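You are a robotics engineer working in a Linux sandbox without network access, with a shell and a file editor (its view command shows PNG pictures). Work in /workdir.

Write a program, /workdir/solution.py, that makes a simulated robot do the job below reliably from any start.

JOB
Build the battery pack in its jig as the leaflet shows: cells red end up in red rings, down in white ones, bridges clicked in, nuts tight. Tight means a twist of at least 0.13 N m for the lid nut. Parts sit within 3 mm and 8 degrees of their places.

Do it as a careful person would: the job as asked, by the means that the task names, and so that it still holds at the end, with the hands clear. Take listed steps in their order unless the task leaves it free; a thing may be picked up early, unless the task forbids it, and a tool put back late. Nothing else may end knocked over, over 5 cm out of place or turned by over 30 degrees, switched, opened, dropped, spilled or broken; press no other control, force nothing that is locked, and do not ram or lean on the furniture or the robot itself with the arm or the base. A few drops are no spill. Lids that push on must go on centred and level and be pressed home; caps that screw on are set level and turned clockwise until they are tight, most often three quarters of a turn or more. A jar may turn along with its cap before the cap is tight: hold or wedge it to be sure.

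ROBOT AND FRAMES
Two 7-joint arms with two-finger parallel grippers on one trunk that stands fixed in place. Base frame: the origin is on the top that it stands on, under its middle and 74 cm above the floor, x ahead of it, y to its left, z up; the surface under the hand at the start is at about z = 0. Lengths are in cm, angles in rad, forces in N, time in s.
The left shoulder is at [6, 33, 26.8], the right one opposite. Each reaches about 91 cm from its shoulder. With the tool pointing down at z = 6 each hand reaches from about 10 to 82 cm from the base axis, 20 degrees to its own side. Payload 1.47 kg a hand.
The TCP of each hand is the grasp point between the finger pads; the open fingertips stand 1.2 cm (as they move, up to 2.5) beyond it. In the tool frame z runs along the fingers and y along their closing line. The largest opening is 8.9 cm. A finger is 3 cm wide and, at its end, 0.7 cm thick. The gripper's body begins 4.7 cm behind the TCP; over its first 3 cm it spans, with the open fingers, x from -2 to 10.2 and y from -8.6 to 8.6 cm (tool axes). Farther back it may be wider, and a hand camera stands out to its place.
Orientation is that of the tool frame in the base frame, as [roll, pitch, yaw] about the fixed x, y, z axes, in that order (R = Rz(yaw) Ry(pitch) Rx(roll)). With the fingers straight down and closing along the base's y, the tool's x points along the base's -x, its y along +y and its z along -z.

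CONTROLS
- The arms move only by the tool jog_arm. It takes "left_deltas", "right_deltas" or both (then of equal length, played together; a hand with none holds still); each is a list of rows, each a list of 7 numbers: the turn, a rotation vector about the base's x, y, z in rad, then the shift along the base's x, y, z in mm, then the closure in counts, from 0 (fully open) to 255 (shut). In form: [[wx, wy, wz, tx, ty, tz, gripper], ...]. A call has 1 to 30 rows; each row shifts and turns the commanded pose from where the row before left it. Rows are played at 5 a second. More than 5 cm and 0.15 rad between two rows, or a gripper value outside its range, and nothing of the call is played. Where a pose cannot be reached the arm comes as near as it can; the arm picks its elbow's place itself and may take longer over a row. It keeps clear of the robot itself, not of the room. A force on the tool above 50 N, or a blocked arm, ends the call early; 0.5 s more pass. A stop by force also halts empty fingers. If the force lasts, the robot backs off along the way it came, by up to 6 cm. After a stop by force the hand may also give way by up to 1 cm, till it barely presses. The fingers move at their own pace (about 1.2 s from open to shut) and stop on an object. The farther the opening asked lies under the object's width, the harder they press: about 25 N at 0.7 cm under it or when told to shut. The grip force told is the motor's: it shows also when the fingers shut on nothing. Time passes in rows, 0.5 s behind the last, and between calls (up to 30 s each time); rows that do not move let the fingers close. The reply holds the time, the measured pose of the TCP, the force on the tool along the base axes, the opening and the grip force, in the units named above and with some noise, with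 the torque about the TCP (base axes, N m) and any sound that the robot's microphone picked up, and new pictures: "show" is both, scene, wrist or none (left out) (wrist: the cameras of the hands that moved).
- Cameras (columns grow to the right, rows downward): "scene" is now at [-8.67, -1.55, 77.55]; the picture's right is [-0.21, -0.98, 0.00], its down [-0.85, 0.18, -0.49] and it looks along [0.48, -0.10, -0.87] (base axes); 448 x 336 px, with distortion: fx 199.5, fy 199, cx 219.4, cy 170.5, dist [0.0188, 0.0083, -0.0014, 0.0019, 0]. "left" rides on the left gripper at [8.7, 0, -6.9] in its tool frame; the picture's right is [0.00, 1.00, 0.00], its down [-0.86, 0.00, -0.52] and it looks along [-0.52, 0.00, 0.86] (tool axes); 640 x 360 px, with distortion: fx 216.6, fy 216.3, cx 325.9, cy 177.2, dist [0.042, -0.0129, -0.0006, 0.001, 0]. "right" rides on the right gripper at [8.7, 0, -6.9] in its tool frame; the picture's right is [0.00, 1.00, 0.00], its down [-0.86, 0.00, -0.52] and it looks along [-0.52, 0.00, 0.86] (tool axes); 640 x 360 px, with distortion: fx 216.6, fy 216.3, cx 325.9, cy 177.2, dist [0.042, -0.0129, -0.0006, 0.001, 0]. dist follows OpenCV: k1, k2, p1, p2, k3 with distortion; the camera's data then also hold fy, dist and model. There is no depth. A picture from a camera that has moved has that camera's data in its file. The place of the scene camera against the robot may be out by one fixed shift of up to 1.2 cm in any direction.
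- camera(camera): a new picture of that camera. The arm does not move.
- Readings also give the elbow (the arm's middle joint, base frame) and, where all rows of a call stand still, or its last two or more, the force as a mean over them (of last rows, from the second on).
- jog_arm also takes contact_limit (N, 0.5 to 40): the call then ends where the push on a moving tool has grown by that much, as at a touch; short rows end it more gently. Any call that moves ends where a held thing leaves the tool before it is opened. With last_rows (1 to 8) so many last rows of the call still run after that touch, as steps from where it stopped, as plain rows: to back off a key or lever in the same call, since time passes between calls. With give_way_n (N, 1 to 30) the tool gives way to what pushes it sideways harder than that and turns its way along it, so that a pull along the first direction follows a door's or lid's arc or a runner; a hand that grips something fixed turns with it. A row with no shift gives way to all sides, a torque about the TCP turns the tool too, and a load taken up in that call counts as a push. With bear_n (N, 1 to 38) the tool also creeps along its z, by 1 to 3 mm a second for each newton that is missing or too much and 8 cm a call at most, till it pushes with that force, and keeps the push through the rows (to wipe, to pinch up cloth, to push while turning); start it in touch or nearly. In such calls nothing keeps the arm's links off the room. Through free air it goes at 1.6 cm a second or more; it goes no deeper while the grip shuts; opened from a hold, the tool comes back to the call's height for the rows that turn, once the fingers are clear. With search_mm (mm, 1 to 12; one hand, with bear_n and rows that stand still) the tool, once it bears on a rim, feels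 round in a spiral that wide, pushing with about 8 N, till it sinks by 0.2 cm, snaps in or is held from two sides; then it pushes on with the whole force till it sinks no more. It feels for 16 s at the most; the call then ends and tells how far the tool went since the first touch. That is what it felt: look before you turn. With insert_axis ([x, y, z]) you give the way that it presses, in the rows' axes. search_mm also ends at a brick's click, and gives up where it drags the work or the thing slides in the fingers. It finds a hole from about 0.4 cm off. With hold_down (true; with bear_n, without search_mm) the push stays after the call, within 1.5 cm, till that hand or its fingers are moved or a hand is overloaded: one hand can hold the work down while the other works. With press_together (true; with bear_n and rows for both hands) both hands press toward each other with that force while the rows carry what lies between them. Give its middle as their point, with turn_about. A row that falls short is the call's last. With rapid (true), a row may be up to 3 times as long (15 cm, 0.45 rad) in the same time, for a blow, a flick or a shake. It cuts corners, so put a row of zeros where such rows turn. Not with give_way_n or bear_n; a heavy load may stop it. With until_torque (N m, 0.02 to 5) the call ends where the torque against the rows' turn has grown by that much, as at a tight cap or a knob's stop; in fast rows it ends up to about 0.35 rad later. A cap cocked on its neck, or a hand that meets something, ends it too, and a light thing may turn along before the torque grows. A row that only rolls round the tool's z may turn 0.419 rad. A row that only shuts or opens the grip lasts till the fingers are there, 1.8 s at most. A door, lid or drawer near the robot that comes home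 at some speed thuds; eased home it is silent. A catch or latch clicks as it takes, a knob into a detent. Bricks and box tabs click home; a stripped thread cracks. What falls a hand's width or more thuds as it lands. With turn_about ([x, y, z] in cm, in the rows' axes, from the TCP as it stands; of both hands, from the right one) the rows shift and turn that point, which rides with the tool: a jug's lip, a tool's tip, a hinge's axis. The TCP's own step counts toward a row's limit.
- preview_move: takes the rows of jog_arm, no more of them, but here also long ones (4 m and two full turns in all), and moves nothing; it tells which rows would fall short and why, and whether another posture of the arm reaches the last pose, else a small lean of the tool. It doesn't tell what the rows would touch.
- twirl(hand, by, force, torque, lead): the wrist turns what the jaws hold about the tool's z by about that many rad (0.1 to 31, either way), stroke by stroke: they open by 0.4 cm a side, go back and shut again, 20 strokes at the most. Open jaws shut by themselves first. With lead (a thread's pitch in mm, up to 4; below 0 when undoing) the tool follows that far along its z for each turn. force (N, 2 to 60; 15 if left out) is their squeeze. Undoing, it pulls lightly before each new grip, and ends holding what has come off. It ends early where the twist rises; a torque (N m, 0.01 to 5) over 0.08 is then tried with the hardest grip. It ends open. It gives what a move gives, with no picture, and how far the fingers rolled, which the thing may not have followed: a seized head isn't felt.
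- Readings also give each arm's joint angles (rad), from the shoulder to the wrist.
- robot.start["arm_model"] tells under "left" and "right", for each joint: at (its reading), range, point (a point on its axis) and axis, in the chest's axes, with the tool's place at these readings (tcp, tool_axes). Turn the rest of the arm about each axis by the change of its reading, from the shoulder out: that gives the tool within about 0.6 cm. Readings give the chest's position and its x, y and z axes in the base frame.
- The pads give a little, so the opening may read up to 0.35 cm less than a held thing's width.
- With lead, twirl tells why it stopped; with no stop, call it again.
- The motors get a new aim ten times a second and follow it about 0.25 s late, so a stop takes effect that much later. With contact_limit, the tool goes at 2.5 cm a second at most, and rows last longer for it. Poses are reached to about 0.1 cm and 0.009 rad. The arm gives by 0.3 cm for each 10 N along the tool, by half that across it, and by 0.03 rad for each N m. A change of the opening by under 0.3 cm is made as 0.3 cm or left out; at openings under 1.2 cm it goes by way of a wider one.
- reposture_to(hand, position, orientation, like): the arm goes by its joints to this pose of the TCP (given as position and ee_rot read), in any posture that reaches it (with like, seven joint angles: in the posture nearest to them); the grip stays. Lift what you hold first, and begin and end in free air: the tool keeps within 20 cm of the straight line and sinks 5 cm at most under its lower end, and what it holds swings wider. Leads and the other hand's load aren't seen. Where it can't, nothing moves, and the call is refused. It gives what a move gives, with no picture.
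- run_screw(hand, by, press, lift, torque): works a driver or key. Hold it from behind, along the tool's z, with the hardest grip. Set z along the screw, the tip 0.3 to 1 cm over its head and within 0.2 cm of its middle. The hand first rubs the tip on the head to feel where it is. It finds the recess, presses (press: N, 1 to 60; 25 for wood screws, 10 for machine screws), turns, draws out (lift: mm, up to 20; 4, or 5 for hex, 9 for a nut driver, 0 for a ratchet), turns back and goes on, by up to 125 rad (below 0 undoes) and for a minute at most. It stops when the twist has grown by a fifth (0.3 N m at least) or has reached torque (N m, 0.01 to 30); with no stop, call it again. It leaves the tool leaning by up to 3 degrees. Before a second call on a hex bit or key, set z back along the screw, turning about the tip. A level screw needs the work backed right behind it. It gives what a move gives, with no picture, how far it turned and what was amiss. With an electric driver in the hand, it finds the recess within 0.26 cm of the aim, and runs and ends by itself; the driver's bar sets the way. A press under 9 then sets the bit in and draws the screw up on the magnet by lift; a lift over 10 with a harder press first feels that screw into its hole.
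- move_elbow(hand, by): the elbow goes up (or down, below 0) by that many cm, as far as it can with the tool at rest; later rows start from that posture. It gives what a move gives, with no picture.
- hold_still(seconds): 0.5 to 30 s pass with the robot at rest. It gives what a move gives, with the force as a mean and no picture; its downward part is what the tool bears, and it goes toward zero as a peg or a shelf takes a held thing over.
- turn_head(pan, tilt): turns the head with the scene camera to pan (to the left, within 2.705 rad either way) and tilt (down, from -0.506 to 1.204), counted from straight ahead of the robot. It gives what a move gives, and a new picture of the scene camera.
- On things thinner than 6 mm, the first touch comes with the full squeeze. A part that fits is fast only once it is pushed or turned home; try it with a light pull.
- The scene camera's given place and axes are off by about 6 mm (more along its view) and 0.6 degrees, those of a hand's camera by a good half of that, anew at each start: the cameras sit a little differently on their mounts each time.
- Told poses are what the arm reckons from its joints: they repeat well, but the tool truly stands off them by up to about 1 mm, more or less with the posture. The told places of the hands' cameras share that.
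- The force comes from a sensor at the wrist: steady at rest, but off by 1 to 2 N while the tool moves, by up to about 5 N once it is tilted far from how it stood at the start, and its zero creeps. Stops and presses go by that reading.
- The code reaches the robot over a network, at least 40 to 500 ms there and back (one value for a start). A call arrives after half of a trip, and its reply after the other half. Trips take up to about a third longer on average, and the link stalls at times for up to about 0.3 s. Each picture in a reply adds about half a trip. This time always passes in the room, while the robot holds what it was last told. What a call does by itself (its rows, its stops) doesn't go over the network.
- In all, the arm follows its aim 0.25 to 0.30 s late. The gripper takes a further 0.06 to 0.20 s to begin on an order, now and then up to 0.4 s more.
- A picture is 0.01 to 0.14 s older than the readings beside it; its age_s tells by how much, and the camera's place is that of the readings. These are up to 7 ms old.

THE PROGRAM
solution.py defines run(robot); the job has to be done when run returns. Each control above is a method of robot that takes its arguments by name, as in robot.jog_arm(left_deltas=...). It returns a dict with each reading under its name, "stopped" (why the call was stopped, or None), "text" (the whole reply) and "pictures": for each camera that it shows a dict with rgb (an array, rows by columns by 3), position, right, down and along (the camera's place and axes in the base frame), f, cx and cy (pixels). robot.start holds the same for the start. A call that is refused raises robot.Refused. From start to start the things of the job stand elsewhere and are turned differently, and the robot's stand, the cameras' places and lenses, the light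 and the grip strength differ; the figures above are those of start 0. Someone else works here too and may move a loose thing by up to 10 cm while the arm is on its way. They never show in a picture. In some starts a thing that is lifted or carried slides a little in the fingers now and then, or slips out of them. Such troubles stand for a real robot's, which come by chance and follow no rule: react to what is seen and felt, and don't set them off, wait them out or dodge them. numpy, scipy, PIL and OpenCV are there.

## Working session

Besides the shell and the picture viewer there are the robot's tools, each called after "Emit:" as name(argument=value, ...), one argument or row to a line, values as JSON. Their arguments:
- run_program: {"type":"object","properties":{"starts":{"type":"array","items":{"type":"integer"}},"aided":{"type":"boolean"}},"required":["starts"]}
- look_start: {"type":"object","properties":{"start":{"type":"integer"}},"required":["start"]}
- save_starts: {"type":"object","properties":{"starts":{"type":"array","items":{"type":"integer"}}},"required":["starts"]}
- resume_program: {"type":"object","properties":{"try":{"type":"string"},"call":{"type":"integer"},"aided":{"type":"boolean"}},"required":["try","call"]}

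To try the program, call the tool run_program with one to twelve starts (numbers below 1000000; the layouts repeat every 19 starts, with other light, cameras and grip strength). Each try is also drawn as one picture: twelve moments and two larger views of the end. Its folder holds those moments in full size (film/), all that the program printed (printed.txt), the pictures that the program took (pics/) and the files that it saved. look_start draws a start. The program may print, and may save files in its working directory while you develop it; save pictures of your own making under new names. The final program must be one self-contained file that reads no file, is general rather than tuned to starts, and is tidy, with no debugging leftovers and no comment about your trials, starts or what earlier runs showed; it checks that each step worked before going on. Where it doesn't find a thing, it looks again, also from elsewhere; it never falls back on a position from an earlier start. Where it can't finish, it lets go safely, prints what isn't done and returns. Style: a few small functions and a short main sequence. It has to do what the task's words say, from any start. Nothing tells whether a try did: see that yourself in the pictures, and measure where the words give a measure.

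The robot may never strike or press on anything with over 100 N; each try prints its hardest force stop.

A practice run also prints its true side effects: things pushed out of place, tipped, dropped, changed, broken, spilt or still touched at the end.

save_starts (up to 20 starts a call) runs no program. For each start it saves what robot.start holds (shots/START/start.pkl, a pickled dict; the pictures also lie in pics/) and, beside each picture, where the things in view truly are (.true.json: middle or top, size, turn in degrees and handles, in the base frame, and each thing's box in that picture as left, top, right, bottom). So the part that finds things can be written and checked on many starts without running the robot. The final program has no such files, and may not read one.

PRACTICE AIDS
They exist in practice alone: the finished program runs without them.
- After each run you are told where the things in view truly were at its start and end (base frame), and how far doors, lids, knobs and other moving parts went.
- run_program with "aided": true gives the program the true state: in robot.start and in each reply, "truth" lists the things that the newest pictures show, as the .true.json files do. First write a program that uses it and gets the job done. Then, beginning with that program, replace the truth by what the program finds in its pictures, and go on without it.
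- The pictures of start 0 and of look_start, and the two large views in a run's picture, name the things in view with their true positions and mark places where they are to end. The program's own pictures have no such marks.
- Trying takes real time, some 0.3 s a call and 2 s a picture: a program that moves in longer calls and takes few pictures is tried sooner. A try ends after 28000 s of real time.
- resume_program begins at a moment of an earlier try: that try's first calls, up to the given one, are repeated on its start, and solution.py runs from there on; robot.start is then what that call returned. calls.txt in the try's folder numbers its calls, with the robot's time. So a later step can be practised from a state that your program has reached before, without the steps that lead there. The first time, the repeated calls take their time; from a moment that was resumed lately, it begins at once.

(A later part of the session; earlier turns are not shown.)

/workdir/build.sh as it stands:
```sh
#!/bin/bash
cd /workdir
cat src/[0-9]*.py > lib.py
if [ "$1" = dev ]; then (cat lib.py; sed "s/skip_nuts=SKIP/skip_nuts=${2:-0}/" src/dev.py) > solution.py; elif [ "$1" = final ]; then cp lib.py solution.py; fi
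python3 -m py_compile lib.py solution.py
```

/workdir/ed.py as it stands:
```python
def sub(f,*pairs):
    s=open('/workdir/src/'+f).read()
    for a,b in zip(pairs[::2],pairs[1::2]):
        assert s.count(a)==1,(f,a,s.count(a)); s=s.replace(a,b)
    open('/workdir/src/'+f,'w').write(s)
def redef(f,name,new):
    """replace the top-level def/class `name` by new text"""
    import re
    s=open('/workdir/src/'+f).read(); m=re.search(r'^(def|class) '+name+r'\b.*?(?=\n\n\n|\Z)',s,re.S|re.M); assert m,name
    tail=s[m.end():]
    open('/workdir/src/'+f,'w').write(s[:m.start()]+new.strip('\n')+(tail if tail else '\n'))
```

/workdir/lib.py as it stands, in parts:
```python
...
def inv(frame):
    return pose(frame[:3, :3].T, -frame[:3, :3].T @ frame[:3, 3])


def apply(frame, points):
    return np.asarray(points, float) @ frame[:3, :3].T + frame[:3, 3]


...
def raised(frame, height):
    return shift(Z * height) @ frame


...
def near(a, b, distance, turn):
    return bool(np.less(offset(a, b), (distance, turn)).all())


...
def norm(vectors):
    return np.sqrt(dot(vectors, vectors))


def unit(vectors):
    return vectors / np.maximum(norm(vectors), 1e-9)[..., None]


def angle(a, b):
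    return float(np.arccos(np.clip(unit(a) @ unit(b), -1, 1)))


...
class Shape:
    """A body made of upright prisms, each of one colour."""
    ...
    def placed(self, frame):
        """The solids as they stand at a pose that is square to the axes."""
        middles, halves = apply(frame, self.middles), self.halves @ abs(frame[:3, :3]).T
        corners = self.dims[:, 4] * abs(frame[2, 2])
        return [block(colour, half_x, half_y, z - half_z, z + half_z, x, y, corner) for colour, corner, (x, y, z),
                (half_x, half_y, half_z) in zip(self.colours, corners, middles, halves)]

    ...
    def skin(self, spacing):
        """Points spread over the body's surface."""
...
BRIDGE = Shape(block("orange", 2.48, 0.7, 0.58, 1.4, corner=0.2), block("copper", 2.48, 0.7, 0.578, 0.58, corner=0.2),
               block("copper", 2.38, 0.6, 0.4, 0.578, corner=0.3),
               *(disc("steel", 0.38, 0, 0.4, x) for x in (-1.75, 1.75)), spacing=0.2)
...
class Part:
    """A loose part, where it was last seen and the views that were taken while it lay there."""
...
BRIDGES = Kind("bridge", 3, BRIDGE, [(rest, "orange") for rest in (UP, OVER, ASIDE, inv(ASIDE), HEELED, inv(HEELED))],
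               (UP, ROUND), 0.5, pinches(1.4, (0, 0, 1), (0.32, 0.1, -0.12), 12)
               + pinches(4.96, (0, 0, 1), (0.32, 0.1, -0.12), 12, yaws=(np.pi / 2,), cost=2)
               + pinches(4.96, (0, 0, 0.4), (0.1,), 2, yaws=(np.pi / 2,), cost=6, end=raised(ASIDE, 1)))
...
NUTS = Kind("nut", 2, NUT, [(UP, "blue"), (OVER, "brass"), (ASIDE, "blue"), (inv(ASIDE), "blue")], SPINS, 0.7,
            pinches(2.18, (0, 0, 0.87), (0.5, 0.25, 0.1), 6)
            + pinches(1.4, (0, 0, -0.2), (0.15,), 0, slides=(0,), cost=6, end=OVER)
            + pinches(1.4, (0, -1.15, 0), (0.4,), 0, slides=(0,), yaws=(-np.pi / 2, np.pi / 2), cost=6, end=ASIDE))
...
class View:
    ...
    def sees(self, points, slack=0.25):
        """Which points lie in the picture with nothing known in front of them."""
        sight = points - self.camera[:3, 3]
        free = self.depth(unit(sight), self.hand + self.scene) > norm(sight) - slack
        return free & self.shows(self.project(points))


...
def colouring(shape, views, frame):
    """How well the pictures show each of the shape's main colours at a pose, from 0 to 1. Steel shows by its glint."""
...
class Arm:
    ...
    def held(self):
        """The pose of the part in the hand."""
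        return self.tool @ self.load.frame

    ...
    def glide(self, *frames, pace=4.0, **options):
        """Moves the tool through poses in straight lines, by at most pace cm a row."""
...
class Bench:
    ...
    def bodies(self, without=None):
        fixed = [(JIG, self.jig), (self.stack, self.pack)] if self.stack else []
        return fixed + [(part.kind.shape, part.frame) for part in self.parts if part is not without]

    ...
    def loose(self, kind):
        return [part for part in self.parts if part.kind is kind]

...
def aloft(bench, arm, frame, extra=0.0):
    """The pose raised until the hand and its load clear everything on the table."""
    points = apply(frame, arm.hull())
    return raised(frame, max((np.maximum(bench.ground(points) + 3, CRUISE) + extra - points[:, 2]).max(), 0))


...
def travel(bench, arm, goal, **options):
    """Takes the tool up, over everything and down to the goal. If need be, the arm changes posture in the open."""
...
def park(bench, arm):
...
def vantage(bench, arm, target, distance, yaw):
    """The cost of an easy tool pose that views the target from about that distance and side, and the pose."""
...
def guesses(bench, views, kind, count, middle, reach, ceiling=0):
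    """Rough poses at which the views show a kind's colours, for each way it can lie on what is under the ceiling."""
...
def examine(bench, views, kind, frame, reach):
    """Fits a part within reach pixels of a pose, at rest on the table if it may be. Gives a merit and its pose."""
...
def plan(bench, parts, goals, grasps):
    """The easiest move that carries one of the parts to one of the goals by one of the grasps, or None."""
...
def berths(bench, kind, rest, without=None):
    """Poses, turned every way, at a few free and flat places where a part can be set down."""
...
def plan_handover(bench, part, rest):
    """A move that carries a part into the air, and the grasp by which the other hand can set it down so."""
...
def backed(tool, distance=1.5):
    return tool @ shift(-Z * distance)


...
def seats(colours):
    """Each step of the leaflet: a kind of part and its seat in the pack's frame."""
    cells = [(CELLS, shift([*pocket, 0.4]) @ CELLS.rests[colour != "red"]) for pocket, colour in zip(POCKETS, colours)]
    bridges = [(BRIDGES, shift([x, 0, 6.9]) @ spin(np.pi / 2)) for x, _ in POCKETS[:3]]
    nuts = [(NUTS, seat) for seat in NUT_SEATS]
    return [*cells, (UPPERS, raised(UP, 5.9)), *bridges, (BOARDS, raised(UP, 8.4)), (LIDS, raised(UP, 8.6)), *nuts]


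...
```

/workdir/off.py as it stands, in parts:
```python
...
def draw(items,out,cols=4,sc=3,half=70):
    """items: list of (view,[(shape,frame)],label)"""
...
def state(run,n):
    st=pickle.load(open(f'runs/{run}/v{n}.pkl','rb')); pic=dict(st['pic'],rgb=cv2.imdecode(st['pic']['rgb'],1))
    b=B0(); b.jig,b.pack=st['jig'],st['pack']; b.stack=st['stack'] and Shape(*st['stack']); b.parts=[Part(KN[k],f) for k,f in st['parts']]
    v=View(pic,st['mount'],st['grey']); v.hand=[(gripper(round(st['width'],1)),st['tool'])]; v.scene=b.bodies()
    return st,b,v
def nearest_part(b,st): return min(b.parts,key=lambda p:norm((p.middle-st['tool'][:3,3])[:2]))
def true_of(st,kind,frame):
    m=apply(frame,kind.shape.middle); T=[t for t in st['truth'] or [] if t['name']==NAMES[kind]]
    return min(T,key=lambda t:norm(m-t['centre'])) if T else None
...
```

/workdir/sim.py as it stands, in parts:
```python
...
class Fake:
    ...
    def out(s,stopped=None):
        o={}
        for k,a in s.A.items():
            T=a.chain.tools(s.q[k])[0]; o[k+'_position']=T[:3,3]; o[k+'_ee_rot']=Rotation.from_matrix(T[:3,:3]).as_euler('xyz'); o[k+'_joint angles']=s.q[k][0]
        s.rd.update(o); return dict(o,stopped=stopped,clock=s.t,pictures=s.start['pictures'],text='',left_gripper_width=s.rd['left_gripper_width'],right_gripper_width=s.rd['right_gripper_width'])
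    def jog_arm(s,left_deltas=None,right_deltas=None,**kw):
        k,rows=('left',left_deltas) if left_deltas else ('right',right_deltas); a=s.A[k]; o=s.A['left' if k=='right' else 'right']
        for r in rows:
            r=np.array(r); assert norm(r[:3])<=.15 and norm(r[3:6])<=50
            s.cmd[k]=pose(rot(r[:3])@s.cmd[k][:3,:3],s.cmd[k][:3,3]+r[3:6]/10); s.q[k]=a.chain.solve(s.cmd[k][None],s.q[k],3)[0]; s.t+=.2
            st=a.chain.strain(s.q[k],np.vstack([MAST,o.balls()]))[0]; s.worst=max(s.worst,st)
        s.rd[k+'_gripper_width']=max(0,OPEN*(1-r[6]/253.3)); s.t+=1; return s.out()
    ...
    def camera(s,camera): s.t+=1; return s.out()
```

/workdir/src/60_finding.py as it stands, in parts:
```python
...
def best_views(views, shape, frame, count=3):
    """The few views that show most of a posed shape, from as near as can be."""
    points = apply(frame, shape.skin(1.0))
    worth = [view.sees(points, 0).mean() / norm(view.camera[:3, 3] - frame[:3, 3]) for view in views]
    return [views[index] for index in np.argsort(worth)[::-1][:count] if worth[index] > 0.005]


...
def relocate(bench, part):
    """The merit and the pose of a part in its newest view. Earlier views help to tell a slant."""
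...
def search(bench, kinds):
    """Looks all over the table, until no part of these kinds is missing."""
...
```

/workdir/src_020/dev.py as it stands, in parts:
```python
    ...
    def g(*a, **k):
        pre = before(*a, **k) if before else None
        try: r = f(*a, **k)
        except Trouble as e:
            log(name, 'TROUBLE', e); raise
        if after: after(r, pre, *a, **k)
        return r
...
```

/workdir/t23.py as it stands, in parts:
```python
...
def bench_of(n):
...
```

```bash
cd /workdir && export OMP_NUM_THREADS=1 && (time (python3 t45.py 0/2 > /tmp/t45a.txt 2>&1 & python3 t45.py 1/2 > /tmp/t45b.txt 2>&1; wait)) 2>&1 | grep real; cat /tmp/t45a.txt /tmp/t45b.txt
```

```text
real	5m48.688s
015_start67:288 nut true 90 old 73 was 6 now t6 m0.40 d2.87 views 3
015_start73:136 bridge true 90 old 75 was 76 now t80 m0.73 d0.22 views 16
018_start80:153 bridge true 41 old 25 was 38 now t50 m0.49 d0.31 views 16
019_start1012:131 upper holder true 157 old 0 was 11 now t23 m0.40 d1.11 views 5
019_start1012:171 upper holder true 158 old 22 was 21 now t14 m0.34 d0.52 views 7
019_start1020:40 cell true 14 old 10 was 8 now t0 m0.42 d0.69 views 7
019_start1020:42 cell true 14 old 174 was 180 now t180 m0.54 d0.97 views 9
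019_start1020:264 bridge true 154 old 174 was 163 now t174 m0.71 d0.58 views 10
019_start92:141 bridge true 90 old 67 was 81 now t81 m0.79 d0.20 views 16
020_start1011:267 bridge true 47 old 0 was 90 now t90 m0.54 d0.54 views 8
020_start1011:271 bridge true 47 old 0 was 90 now t90 m0.54 d0.51 views 10
020_start1011:275 bridge true 47 old 0 was 90 now t90 m0.54 d0.51 views 12
020_start1011:279 bridge true 47 old 0 was 90 now t90 m0.53 d0.54 views 14
020_start1011:283 bridge true 47 old 0 was 90 now t90 m0.55 d0.52 views 16
020_start1019:96 cell true 171 old 180 was 169 now t180 m0.31 d0.34 views 16
020_start104:235 nut true 44 old 30 was 13 now t12 m0.67 d0.23 views 16
board 16 median [0.755 0.    0.1   2.805] 90% [0.822 0.742 0.201 3.42 ]
cell 43 median [0.752 0.    0.137 2.057] 90% [0.783 2.346 0.217 2.581]
bridge 53 median [0.734 0.    0.131 1.931] 90% [ 0.853 17.722  0.468  3.732]
nut 17 median [0.841 0.    0.132 0.315] 90% [ 0.898 15.551  0.266  2.193]
upper holder 6 median [0.862 0.697 0.125 0.311] 90% [  0.89  139.047   0.815   3.844]
lid 2 median [0.793 0.    0.205 3.055] 90% [0.812 0.    0.213 3.07 ]
015_start75:133 bridge true 90 old 68 was 90 now t80 m0.78 d0.47 views 16
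018_start85:214 nut true 44 old 0 was 0 now t0 m0.55 d0.60 views 16
019_start1012:132 upper holder true 157 old 11 was 22 now t23 m0.47 d1.03 views 6
019_start1020:41 cell true 14 old 8 was 174 now t180 m0.36 d0.98 views 8
019_start99:155 bridge true 90 old 74 was 77 now t63 m0.73 d0.17 views 10
020_start1011:96 cell true 171 old 171 was 171 now t180 m0.31 d0.50 views 16
020_start1011:262 bridge true 47 old 0 was 59 now t8 m0.43 d0.26 views 5
020_start1017:97 cell true 154 old 172 was 153 now t149 m0.51 d0.51 views 16
020_start1019:282 bridge true 90 old 90 was 73 now t71 m0.71 d0.24 views 5
020_start111:148 bridge true 90 old 90 was 80 now t80 m0.73 d0.21 views 16
cell 31 median [0.756 0.    0.129 1.665] 90% [0.799 0.228 0.277 2.917]
bridge 63 median [0.786 0.    0.124 1.962] 90% [0.853 6.631 0.235 3.92 ]
nut 18 median [0.808 0.    0.127 0.216] 90% [0.922 2.402 0.206 2.251]
board 12 median [0.688 0.    0.105 2.817] 90% [0.817 2.807 0.201 3.849]
upper holder 9 median [0.866 0.    0.164 0.308] 90% [ 0.896 27.39   0.381  4.108]
lid 4 median [0.83  0.    0.051 2.584] 90% [0.864 0.    0.121 3.065]
```

```bash
cd /workdir && cat t35.py; cat off.py; python3 t35.py 020_start1011:262 020_start1011:267 020_start1011:271 020_start1011:275 018_start80:153 020_start104:235 018_start85:214
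```

```text
"""t35 run:call ... : nearest part crop"""
from off import *
import sys
ims=[]
for a in sys.argv[1:]:
    run,n=a.split(':'); st,b,v=state(run,int(n)); p=nearest_part(b,st) if not st['load'] else Part(KN[st['load'][0]],st['tool']@st['load'][1]); t=true_of(st,p.kind,p.frame)
    c=v.project(np.array([t['centre']],float))[0]; d=norm(v.camera[:3,3]-t['centre']); h=np.clip(p.kind.shape.radius*216/d*1.25,25,150); S=120/h
    im=cv2.warpAffine(np.clip(v.rgb[:,:,::-1],0,255).astype('u1'),np.array([[-S,0,120+S*c[0]],[0,-S,120+S*c[1]]]),(240,240),flags=cv2.INTER_CUBIC); cv2.putText(im,f"{n} t{t['tilt']}",(3,14),0,.5,(0,255,255),1); ims.append(im)
while len(ims)%4: ims.append(np.zeros_like(ims[0]))
cv2.imwrite('v/a.png',np.vstack([np.hstack(ims[i:i+4]) for i in range(0,len(ims),4)]))
from lib import *
import pickle
np.set_printoptions(precision=3,suppress=True,linewidth=200)
def draw(items,out,cols=4,sc=3,half=70):
    """items: list of (view,[(shape,frame)],label)"""
    ims=[]
    for view,bodies,label in items:
        c=view.project(apply(bodies[0][1],bodies[0][0].middle)); 
        cs=view.project(apply(bodies[0][1],list(itertools.product(*zip(bodies[0][0].low,bodies[0][0].high)))))
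        h=float(np.clip(abs(cs-c).max()*1.15,22,170)); S=half*sc/h
        M=np.array([[-S,0,half*sc+S*c[0]],[0,-S,half*sc+S*c[1]]])
        im=cv2.warpAffine(np.clip(view.rgb[:,:,::-1],0,255).astype('u1'),M,(2*half*sc,2*half*sc),flags=cv2.INTER_CUBIC)
        for shape,frame in bodies:
            for p in visible_edges(shape,view,frame)[1]:
                q=M@np.r_[p,1]; cv2.circle(im,(int(q[0]*16),int(q[1]*16)),12,(0,255,0),-1,cv2.LINE_AA,4)
        cv2.putText(im,str(label),(3,14),0,.5,(0,255,255),1); ims.append(im)
    while len(ims)%cols: ims.append(np.zeros_like(ims[0]))
    cv2.imwrite(out,np.vstack([np.hstack(ims[i:i+cols]) for i in range(0,len(ims),cols)]))
def load(run): return pickle.load(open(f'runs/{run}/shots.pkl','rb'))
def grey_of(view,L):
    g=np.mgrid[-11:11.1:1,-29:29.1:1].reshape(2,-1).T; P=np.c_[g+L,np.full(len(g),.8)]; ok=view.sees(P)
    view.grey=np.ones(3)
    view.grey=np.median(view.colour_at(view.project(P[ok])),0) if ok.sum()>30 else np.full(3,138.)
def tool_of(shot,side=None):
    side=side or shot['cam']; st=shot['st']
    return pose(Rotation.from_euler('xyz',st[side+'_ee_rot']).as_matrix(),st[side+'_position'])
def mkview(shot,x,L):
    v=View(shot['pic'],pose(rot(x[3:6]),x[:3])); v.hand=[(gripper(shot['st'][shot['cam']+'_gripper_width']),tool_of(shot))]; grey_of(v,L); return v
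def dims_report(shape,obs,reach=2):
    """obs: list of (views,frame). Jointly re-fit poses and per-solid dims (linear), print corrections."""
    nS=len(shape.solids); rows=[];rhs=[];w=[];col={}
    for k,(views,frame) in enumerate(obs):
        for v in views:
            P,found,n,merit=matches(shape,v,frame,reach)
            if not len(P): continue
            eye=apply(inv(frame),v.camera[:3,3]); AP,AT,own=shape.rims(eye)
            j=[int(np.argmin(norm(AP-p))) for p in P]; own=own[j]; T=AT[j]
            px=v.project(apply(frame,P)); J=np.stack([((v.project(apply(frame,P+1e-3*e))-px)*n).sum(1)/1e-3 for e in np.eye(3)],1)
            for p,t,o,Jr,r,m in zip(P,T,own,J,((found-px)*n).sum(1),merit):
                a=np.zeros(nS*6+6*len(obs)); d=shape.dims[o]; s=np.sign(p[:2]-d[:2]); rad=d[4]==d[2]==d[3]
                a[o*6:o*6+2]=Jr[:2]
                if rad: a[o*6+2]=Jr[:2]@unit(p[:2]-d[:2])
                else: a[o*6+2:o*6+4]=Jr[:2]*s
                if abs(t[2])<.5: a[o*6+(5 if abs(p[2]-d[6])<1e-6 else 4)]=Jr[2]
                a[nS*6+6*k:nS*6+6*k+6]=np.r_[Jr,np.cross(p,Jr)]
                rows.append(a);rhs.append(r);w.append(m)
            for cs,sg in zip(visible_edges(shape,v,frame)[3:],(-1,1)):
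                c=v.colour_at(found+sg*2.2*n)
                for name in set(cs): col.setdefault(name,[]).append(c[cs==name])
    A=np.array(rows);b=np.array(rhs);w=np.array(w);x=np.zeros(A.shape[1]); pr=np.r_[np.tile([.1,.1,.3,.3,.3,.3],nS),np.tile([.3,.3,.02,.003,.003,.02],len(obs))]
    for sc in (1,.7,.5,.5):
        ww=w/(1+((A@x-b)/sc)**2)**2; H=A.T@(ww[:,None]*A)+np.diag(pr**-2.)*.1; x=np.linalg.solve(H,A.T@(ww*b))
    sd=np.sqrt(np.diag(np.linalg.inv(H))*.1)
    for o,s in enumerate(shape.solids):
        d=shape.dims[o][[0,1,2,3,5,6]]+x[o*6:o*6+6]
        print('  ',s[0].ljust(7),' '.join(f'{v:6.2f}' if e<.06 else '   -  ' for v,e in zip(d,sd[o*6:o*6+6])))
    print('   rms',np.median(abs(A@x-b)).round(2),{str(k):np.median(np.vstack(c),0).round(2).tolist() for k,c in col.items() if k!='unknown'})
def draw_matches(items,out,cols=4,S0=300,reach=2):
    ims=[]
    for view,shape,frame,label in items:
        c=view.project(apply(frame,shape.middle)); cs=view.project(apply(frame,list(itertools.product(*zip(shape.low,shape.high)))))
        h=float(np.clip(abs(cs-c).max()*1.1,15,200)); S=S0/2/h; M=np.array([[-S,0,S0/2+S*c[0]],[0,-S,S0/2+S*c[1]]])
        im=cv2.warpAffine(np.clip(view.rgb[:,:,::-1],0,255).astype('u1'),M,(S0,S0),flags=cv2.INTER_CUBIC)
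        P,found,n,merit=matches(shape,view,frame,reach)
        for p,f,m in zip(view.project(apply(frame,P)),found,merit):
            q,r=(M@np.r_[p,1]*16).astype(int),(M@np.r_[f,1]*16).astype(int); k=min(m/.3,1); col=(0,int(255*k),int(255*(1-k)))
            cv2.line(im,tuple(q),tuple(r),col,1,cv2.LINE_AA,4); cv2.circle(im,tuple(q),20,col,-1,cv2.LINE_AA,4)
        cv2.putText(im,str(label),(3,14),0,.5,(0,255,255),1); ims.append(im)
    while len(ims)%cols: ims.append(np.zeros_like(ims[0]))
    cv2.imwrite(out,np.vstack([np.hstack(ims[i:i+cols]) for i in range(0,len(ims),cols)]))
KN={k.name:k for k in KINDS}
NAMES = {CELLS: 'pack cell', UPPERS: 'upper cell holder', BRIDGES: 'contact bridge', BOARDS: 'protection board', LIDS: 'pack lid', NUTS: 'lid nut'}
class B0(Bench):
    def __init__(s): s.built=[]; s.lost=[]
def state(run,n):
    st=pickle.load(open(f'runs/{run}/v{n}.pkl','rb')); pic=dict(st['pic'],rgb=cv2.imdecode(st['pic']['rgb'],1))
    b=B0(); b.jig,b.pack=st['jig'],st['pack']; b.stack=st['stack'] and Shape(*st['stack']); b.parts=[Part(KN[k],f) for k,f in st['parts']]
    v=View(pic,st['mount'],st['grey']); v.hand=[(gripper(round(st['width'],1)),st['tool'])]; v.scene=b.bodies()
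    return st,b,v
def nearest_part(b,st): return min(b.parts,key=lambda p:norm((p.middle-st['tool'][:3,3])[:2]))
def true_of(st,kind,frame):
    m=apply(frame,kind.shape.middle); T=[t for t in st['truth'] or [] if t['name']==NAMES[kind]]
    return min(T,key=lambda t:norm(m-t['centre'])) if T else None
def matches(shape,v,frame,reach):
    P,n,o,m=match_edges(shape,v,frame,reach); k=(m*np.exp(-.5*(o/reach)**2)).argmax(1); r=np.arange(len(P))
    return P,v.project(apply(frame,P))+o[r,k][:,None]*n,n,m[r,k]
```

View /workdir/v/a.png

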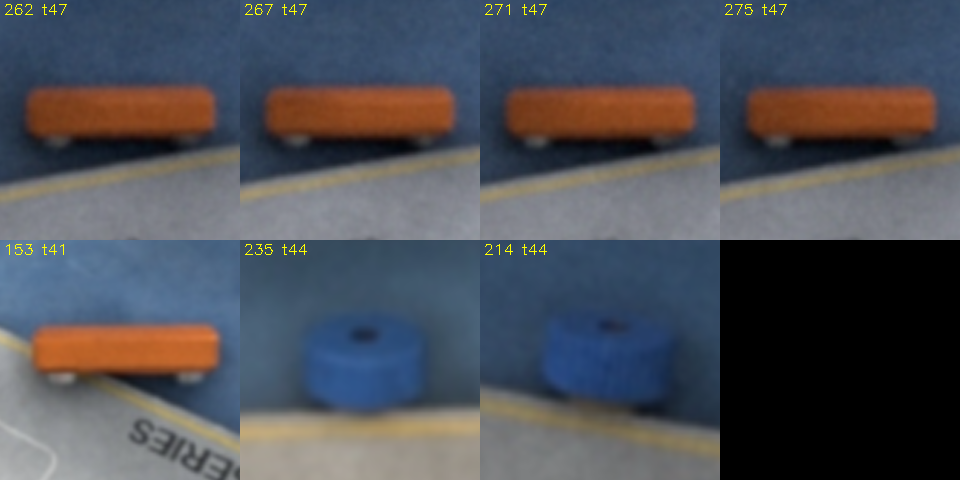

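```bash
cd /workdir && cat > /tmp/a.py <<'E'
import sys; sys.path.insert(0,'/workdir')
from off import *
items=[]
for run,n in (('020_start1011',267),('020_start1011',262)):
    st,b,v=state(run,n); part=nearest_part(b,st); t=true_of(st,part.kind,part.frame); b.parts.remove(part); v.scene=b.bodies(); print(t, v.camera[:3,3])
    for s in guesses(b,[v],BRIDGES,1,part.middle,(5,5),0.6):
        m,f=examine(b,[v],BRIDGES,s,8); print(round(np.degrees(angle(s[:3,2],Z))),round(np.degrees(angle(f[:3,2],Z))),round(m,2),round(colouring(BRIDGE,[v],f),2),apply(f,BRIDGE.middle)-t['centre'], f[2,1].round(2))
        if n==267: items.append((v,[(BRIDGE,f)],f'{np.degrees(angle(f[:3,2],Z)):.0f} {m:.2f}'))
draw(items,'v/a.png',cols=3,sc=2)
E
OMP_NUM_THREADS=1 python3 /tmp/a.py
```

```text
{'name': 'contact bridge', 'centre': [15.2, -6.9, 0.7], 'size': [1.4, 5.0, 1.4], 'yaw': 170.0, 'tilt': 47, 'foot_top_z': [-0.3, 1.7]} [22.531 -8.057 15.63 ]
0 0 0.23 0.55 [ 0.041 -0.018  0.   ] 0.0
180 167 0.11 0.47 [-0.504  0.066  0.183] 0.22
90 90 0.53 0.83 [-0.543  0.044  0.   ] 1.0
90 87 0.23 0.43 [ 0.809 -0.166  0.462] -0.98
47 36 0.35 0.68 [-0.163  0.027  0.086] 0.59
47 43 0.44 0.86 [ 0.311 -0.1    0.648] -0.58
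{'name': 'contact bridge', 'centre': [15.2, -6.9, 0.7], 'size': [1.4, 5.0, 1.4], 'yaw': 170.0, 'tilt': 47, 'foot_top_z': [-0.3, 1.7]} [22.55  -7.948 15.65 ]
0 0 0.26 0.59 [ 0.041 -0.014  0.   ] 0.0
180 180 0.13 0.37 [-0.475  0.073  0.   ] 0.0
90 90 0.43 0.85 [-0.509  0.057  0.045] 1.0
90 89 0.24 0.46 [ 0.801 -0.115  0.479] -0.98
47 38 0.35 0.72 [-0.151  0.049  0.131] 0.62
47 65 0.37 0.77 [ 0.225 -0.034  0.155] -0.9
```

View /workdir/v/a.png

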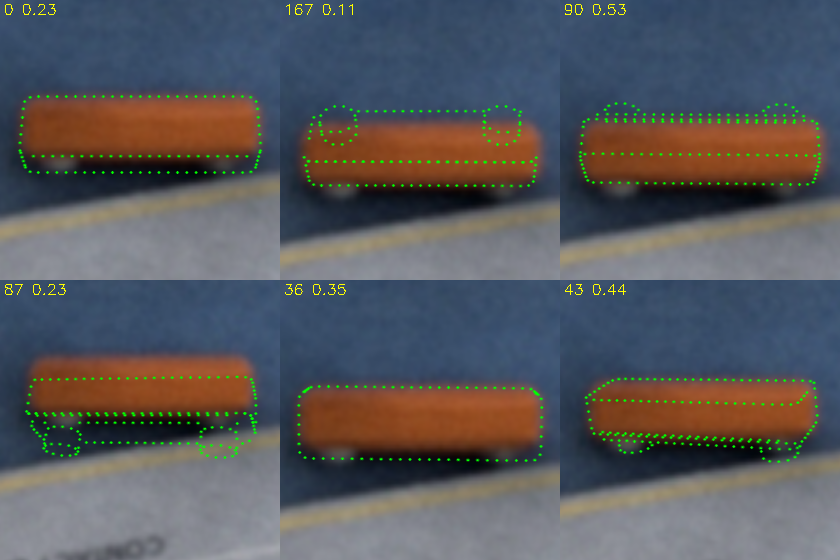

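```bash
cd /workdir && cat > /tmp/e.py <<'E'
from ed import *
redef('60_finding.py','best_views','''def best_views(views, shape, frame):
    """Up to three views from different sides that show most of a posed shape, from as near as can be."""
    points, chosen = apply(frame, shape.skin(1.0)), []
    sights = np.array([view.camera[:3, 3] - frame[:3, 3] for view in views])
    worth = np.array([view.sees(points, 0).mean() for view in views]) / norm(sights)
    while len(chosen) < 3 and worth.max() > 0.005:
        chosen.append(views[worth.argmax()])
        worth[unit(sights) @ unit(sights[worth.argmax()]) > 0.98] = 0
    return chosen
''')
E
PYTHONPATH=. python3 /tmp/e.py && ./build.sh && cat > t49.py <<'E'
"""t49 run from to: replay of successive close looks at one part, each with the last result as prior"""
from off import *
import sys,glob,re
def go(run,a,z):
    have=sorted(m for m in (int(re.search(r'v(\d+)\.',f)[1]) for f in glob.glob(f'runs/{run}/v*.pkl')) if m>5)
    prior=None
    for n in [m for m in have if a<=m<=z]:
        st,b,v=state(run,n)
        if not b.parts or st['load']: continue
        part=nearest_part(b,st); t=true_of(st,part.kind,part.frame); p=np.array(t['centre']); b.parts.remove(part)
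        if norm((st['tool'][:3,3]-p))>10: continue
        if prior is not None: part.frame=prior
        for m in [m for m in have if m<n][-15:]:
            s2,_,v2=state(run,m)
            if any(norm(np.array(u['centre'])-p)<.25 for u in s2['truth'] if u['name']==t['name']): part.views.append(v2)
        part.views.append(v)
        for w in part.views: w.scene=b.bodies()
        m,f=relocate(b,part); print(run,n,part.kind.name,'true',t['tilt'],'prior',round(np.degrees(angle(part.frame[:3,2],Z))),'now',round(np.degrees(angle(f[:3,2],Z))),f'm{m:.2f}',apply(f,part.kind.shape.middle)-p,'near',near(f,part.frame,1.2,.2),'cam',v.camera[:3,3].round()); prior=f
for a in sys.argv[1:]:
    run,x,y=a.split(':'); go(run,int(x),int(y))
E
export OMP_NUM_THREADS=1; python3 t49.py 020_start1011:255:275 020_start104:230:240 018_start85:210:220 018_start80:150:158
```

```text
020_start1011 262 bridge true 47 prior 0 now 3 m0.43 [-0.234  0.066  0.082] near True cam [23. -8. 16.]
020_start1011 263 bridge true 47 prior 3 now 2 m0.52 [-0.238  0.084  0.071] near True cam [23. -6. 16.]
020_start1011 265 bridge true 47 prior 2 now 47 m0.78 [-0.009 -0.027  0.046] near False cam [ 8. -6. 17.]
020_start1011 267 bridge true 47 prior 47 now 47 m0.57 [-0.055 -0.003  0.046] near True cam [23. -8. 16.]
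020_start1011 269 bridge true 47 prior 47 now 47 m0.76 [0.011 0.018 0.046] near True cam [ 8. -6. 18.]
020_start1011 271 bridge true 47 prior 47 now 47 m0.54 [-0.015  0.011  0.046] near True cam [23. -8. 16.]
020_start1011 273 bridge true 47 prior 47 now 47 m0.76 [-0.018  0.009  0.046] near True cam [ 8. -6. 17.]
020_start1011 275 bridge true 47 prior 47 now 42 m0.54 [0.009 0.03  0.057] near True cam [23. -8. 16.]
020_start104 235 nut true 44 prior 30 now 12 m0.67 [ 0.041 -0.051 -0.225] near False cam [35. -7. 19.]
020_start104 236 nut true 44 prior 12 now 46 m0.66 [-0.206 -0.06   0.114] near False cam [35. -6. 18.]
020_start104 237 nut true 44 prior 46 now 46 m0.52 [-0.233 -0.059  0.153] near True cam [34. -7. 18.]
018_start85 212 nut true 44 prior 19 now 48 m0.57 [ 0.056 -0.128 -0.041] near False cam [ 36. -11.  19.]
018_start85 213 nut true 44 prior 48 now 48 m0.55 [-0.052 -0.154  0.255] near True cam [35. -6. 18.]
018_start85 214 nut true 44 prior 48 now 46 m0.50 [-0.126 -0.169 -0.003] near True cam [34. -9. 16.]
018_start80 153 bridge true 41 prior 25 now 50 m0.49 [-0.299 -0.066  0.017] near False cam [23.  4. 16.]
018_start80 154 bridge true 41 prior 50 now 47 m0.70 [-0.179  0.003 -0.043] near False cam [21.  2. 18.]
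```

```bash
cd /workdir && sed -i 's/st=a.chain.strain(s.q\[k\],np.vstack(\[MAST,o.balls()\]))\[0\]/st=a.chain.strain(s.q[k],np.vstack([MAST,o.chain.balls(s.q[o.side])[0]]))[0]/' sim.py && cat > t50.py <<'E'
"""t50 [layouts]: dry run of all travels of a build on the kinematic robot"""
from t23 import *
def dry(n):
    b=bench_of(n); R=b.arms[0].robot; out=[]; t0=time.time()
    def go(arm,goal,tag):
        R.worst=0; R.log=[]; t=R.t
        try: park(b,arm.other); travel(b,arm,goal)
        except Trouble as e: out.append(f'{tag}!{e}')
        if R.log or R.worst>12 or R.t-t>16: out.append(f"{tag}{arm.side[0]}:{'R'*len(R.log)}w{R.worst:.0f}t{R.t-t:.0f}")
    for arm in b.arms[::-1]:
        side=arm.outward
        for x,y,yaw in ((-8,0,0),(-2,-7,np.pi/2),(-8,-2,np.pi)): go(arm,vantage(b,arm,apply(b.jig,(side*x,y,0)),27,side*yaw)[1],'cal')
    for kind,seat in seats(['red','white']*3):
        for it in range(3):
            parts=b.loose(kind); level=[p for p in parts if kind is not NUTS or p.frame[2,2]>0.998]
            grasps=[g for g in kind.grasps if g.cost<(0.1 if kind is NUTS else 3) and (seat@g.frame)[2,2]<-0.8]
            m=plan(b,level,b.pack@seat@kind.turns,grasps); direct=bool(m) and (m.cost<=10 or it>0); g=None
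            if not direct:
                rest=kind.rests[int(seat[2,2]<0)]; p=min(parts,key=lambda part:angle(part.frame[2,:3],rest[2,:3])); B=berths(b,kind,rest,p); m=plan(b,[p],B,kind.grasps)
                if not m: m,g=plan_handover(b,p,rest)
                if not m: out.append('NONE '+kind.name); b.parts.remove(p); break
                out.append(f"[{'HAND' if g else 'RELAY'} {kind.name} {m.cost:.1f}]")
            tool=m.part.frame@m.turn@m.grasp.frame; arm=m.arm
            go(arm,raised(backed(tool),4.5),kind.name[:2]+'T'); arm.glide(backed(tool),tool); arm.load=Part(kind,inv(m.grasp.frame)); arm.glide(raised(tool,2))
            if g:
                go(arm,m.goal@m.grasp.frame,'give'); t2=arm.held@g.frame; R.worst=0; R.log=[]
                try: travel(b,arm.other,backed(t2,14))
                except Trouble as e: out.append(f'taker!{e}')
                out.append(f'taker {R.log} {R.worst:.0f}'); arm.other.glide(t2); arm.load=None; arm.glide(backed(arm.tool,14)); m.part.frame=B[0]; arm.other.glide(backed(t2,3)); continue
            end=m.goal@m.grasp.frame; go(arm,aloft(b,arm,end),kind.name[:2]+'P'); arm.glide(end); arm.load=None; arm.glide(backed(end),raised(backed(end),5))
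            if direct: b.parts.remove(m.part); break
            m.part.frame=m.goal
        b.stack=Shape(*b.stack.solids,*kind.shape.placed(seat))
    print(n,f'real {time.time()-t0:.0f}s robot {R.t:.0f}s',*out,flush=True)
if __name__=='__main__':
    from multiprocessing import Pool
    Pool(2).map(dry,[int(a) for a in sys.argv[1:]] or range(19),1)
E
export OMP_NUM_THREADS=1; time python3 t50.py
```

```text
1 real 10s robot 279s calr:Rw1t14 call:Rw1t17 call:Rw1t10 brTr:Rw1t18 brTr:Rw1t10
0 real 12s robot 260s calr:Rw0t14 call:Rw1t10 [RELAY bridge 4.3]
2 real 15s robot 331s calr:Rw0t14 calr:Rw1t10 call:Rw1t17 call:Rw1t10 [HAND cell 8.3] taker [] 0 ceTr:Rw1t16 liPr:Rw1t10
3 real 18s robot 324s calr:Rw0t14 calr:Rw1t10 call:Rw0t17 call:Rw0t10 [RELAY cell 17.3] ceTl:winft7 [RELAY bridge 6.7] liTr:Rw1t17 [RELAY nut 3.9]
5 real 8s robot 251s calr:Rw0t14 call:Rw1t10
4 real 18s robot 344s call:w1t18 call:Rw2t10 ceTr:Rw0t19 upTr:Rw0t10 [RELAY bridge 7.5] brTl:Rw1t22 [RELAY bridge 4.2] boTl:Rw1t10 [RELAY nut 3.4]
6 real 10s robot 287s calr:Rw1t14 call:Rw1t10 [RELAY bridge 5.9] liTr:Rw1t18
7 real 8s robot 254s call:w1t18 call:Rw2t10
9 real 13s robot 370s calr:Rw1t14 calr:Rw1t10 call:Rw0t17 call:Rw0t10 ceTr:Rw0t20 upTr:Rw0t10 [RELAY bridge 8.9] brTr:Rw2t10 brPr:Rw2t10 boTl:Rw1t20 [RELAY nut 10.6]
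8 real 18s robot 313s calr:Rw1t14 call:Rw0t17 call:Rw0t10 [RELAY bridge 6.6] brTr:Rw1t19 [RELAY nut 4.6]
11 real 12s robot 303s calr:Rw2t14 calr:Rw1t10 call:Rw0t17 call:Rw2t10 ceTr:Rw1t19 upTr:Rw0t10 brTl:Rw1t21
10 real 16s robot 326s calr:Rw2t14 calr:Rw1t10 call:Rw0t17 call:Rw0t10 [RELAY bridge 9.7] brTr:Rw4t21 [RELAY bridge 8.8] brTl:Rw1t21
13 real 10s robot 286s calr:Rw1t14 call:Rw1t10 brTl:Rw2t10 boTr:Rw1t18
12 real 13s robot 291s calr:Rw1t14 calr:Rw1t10 call:Rw1t17 call:Rw1t10 [RELAY bridge 6.9] liTr:Rw0t14
14 real 7s robot 261s calr:Rw1t14 call:Rw1t10 liTr:Rw1t18
15 real 15s robot 319s calr:Rw1t14 call:Rw1t17 call:Rw1t10 brTr:Rw1t19 [RELAY nut 3.6] [RELAY nut 6.9]
16 real 17s robot 327s call:w1t18 call:Rw0t10 brTl:Rw2t20 [HAND bridge 9.9] brTl:Rw2t12 givel:Rw1t10 taker [] 0 brTr:Rw0t16
17 real 13s robot 309s calr:Rw1t14 call:Rw1t17 call:Rw1t10 [HAND bridge 14.0] taker [] 0 brTr:Rw0t17 [RELAY nut 3.5]
18 real 13s robot 298s calr:Rw1t14 call:Rw2t17 call:Rw2t10 [RELAY bridge 4.0] [HAND bridge 5.7] taker [] 0
real	2m11.127s
user	3m58.161s
sys	0m7.029s
```

```bash
cd /workdir && ./build.sh dev 0 && rm -rf src_021 && cp -r src src_021
```

```text
(no output)
```

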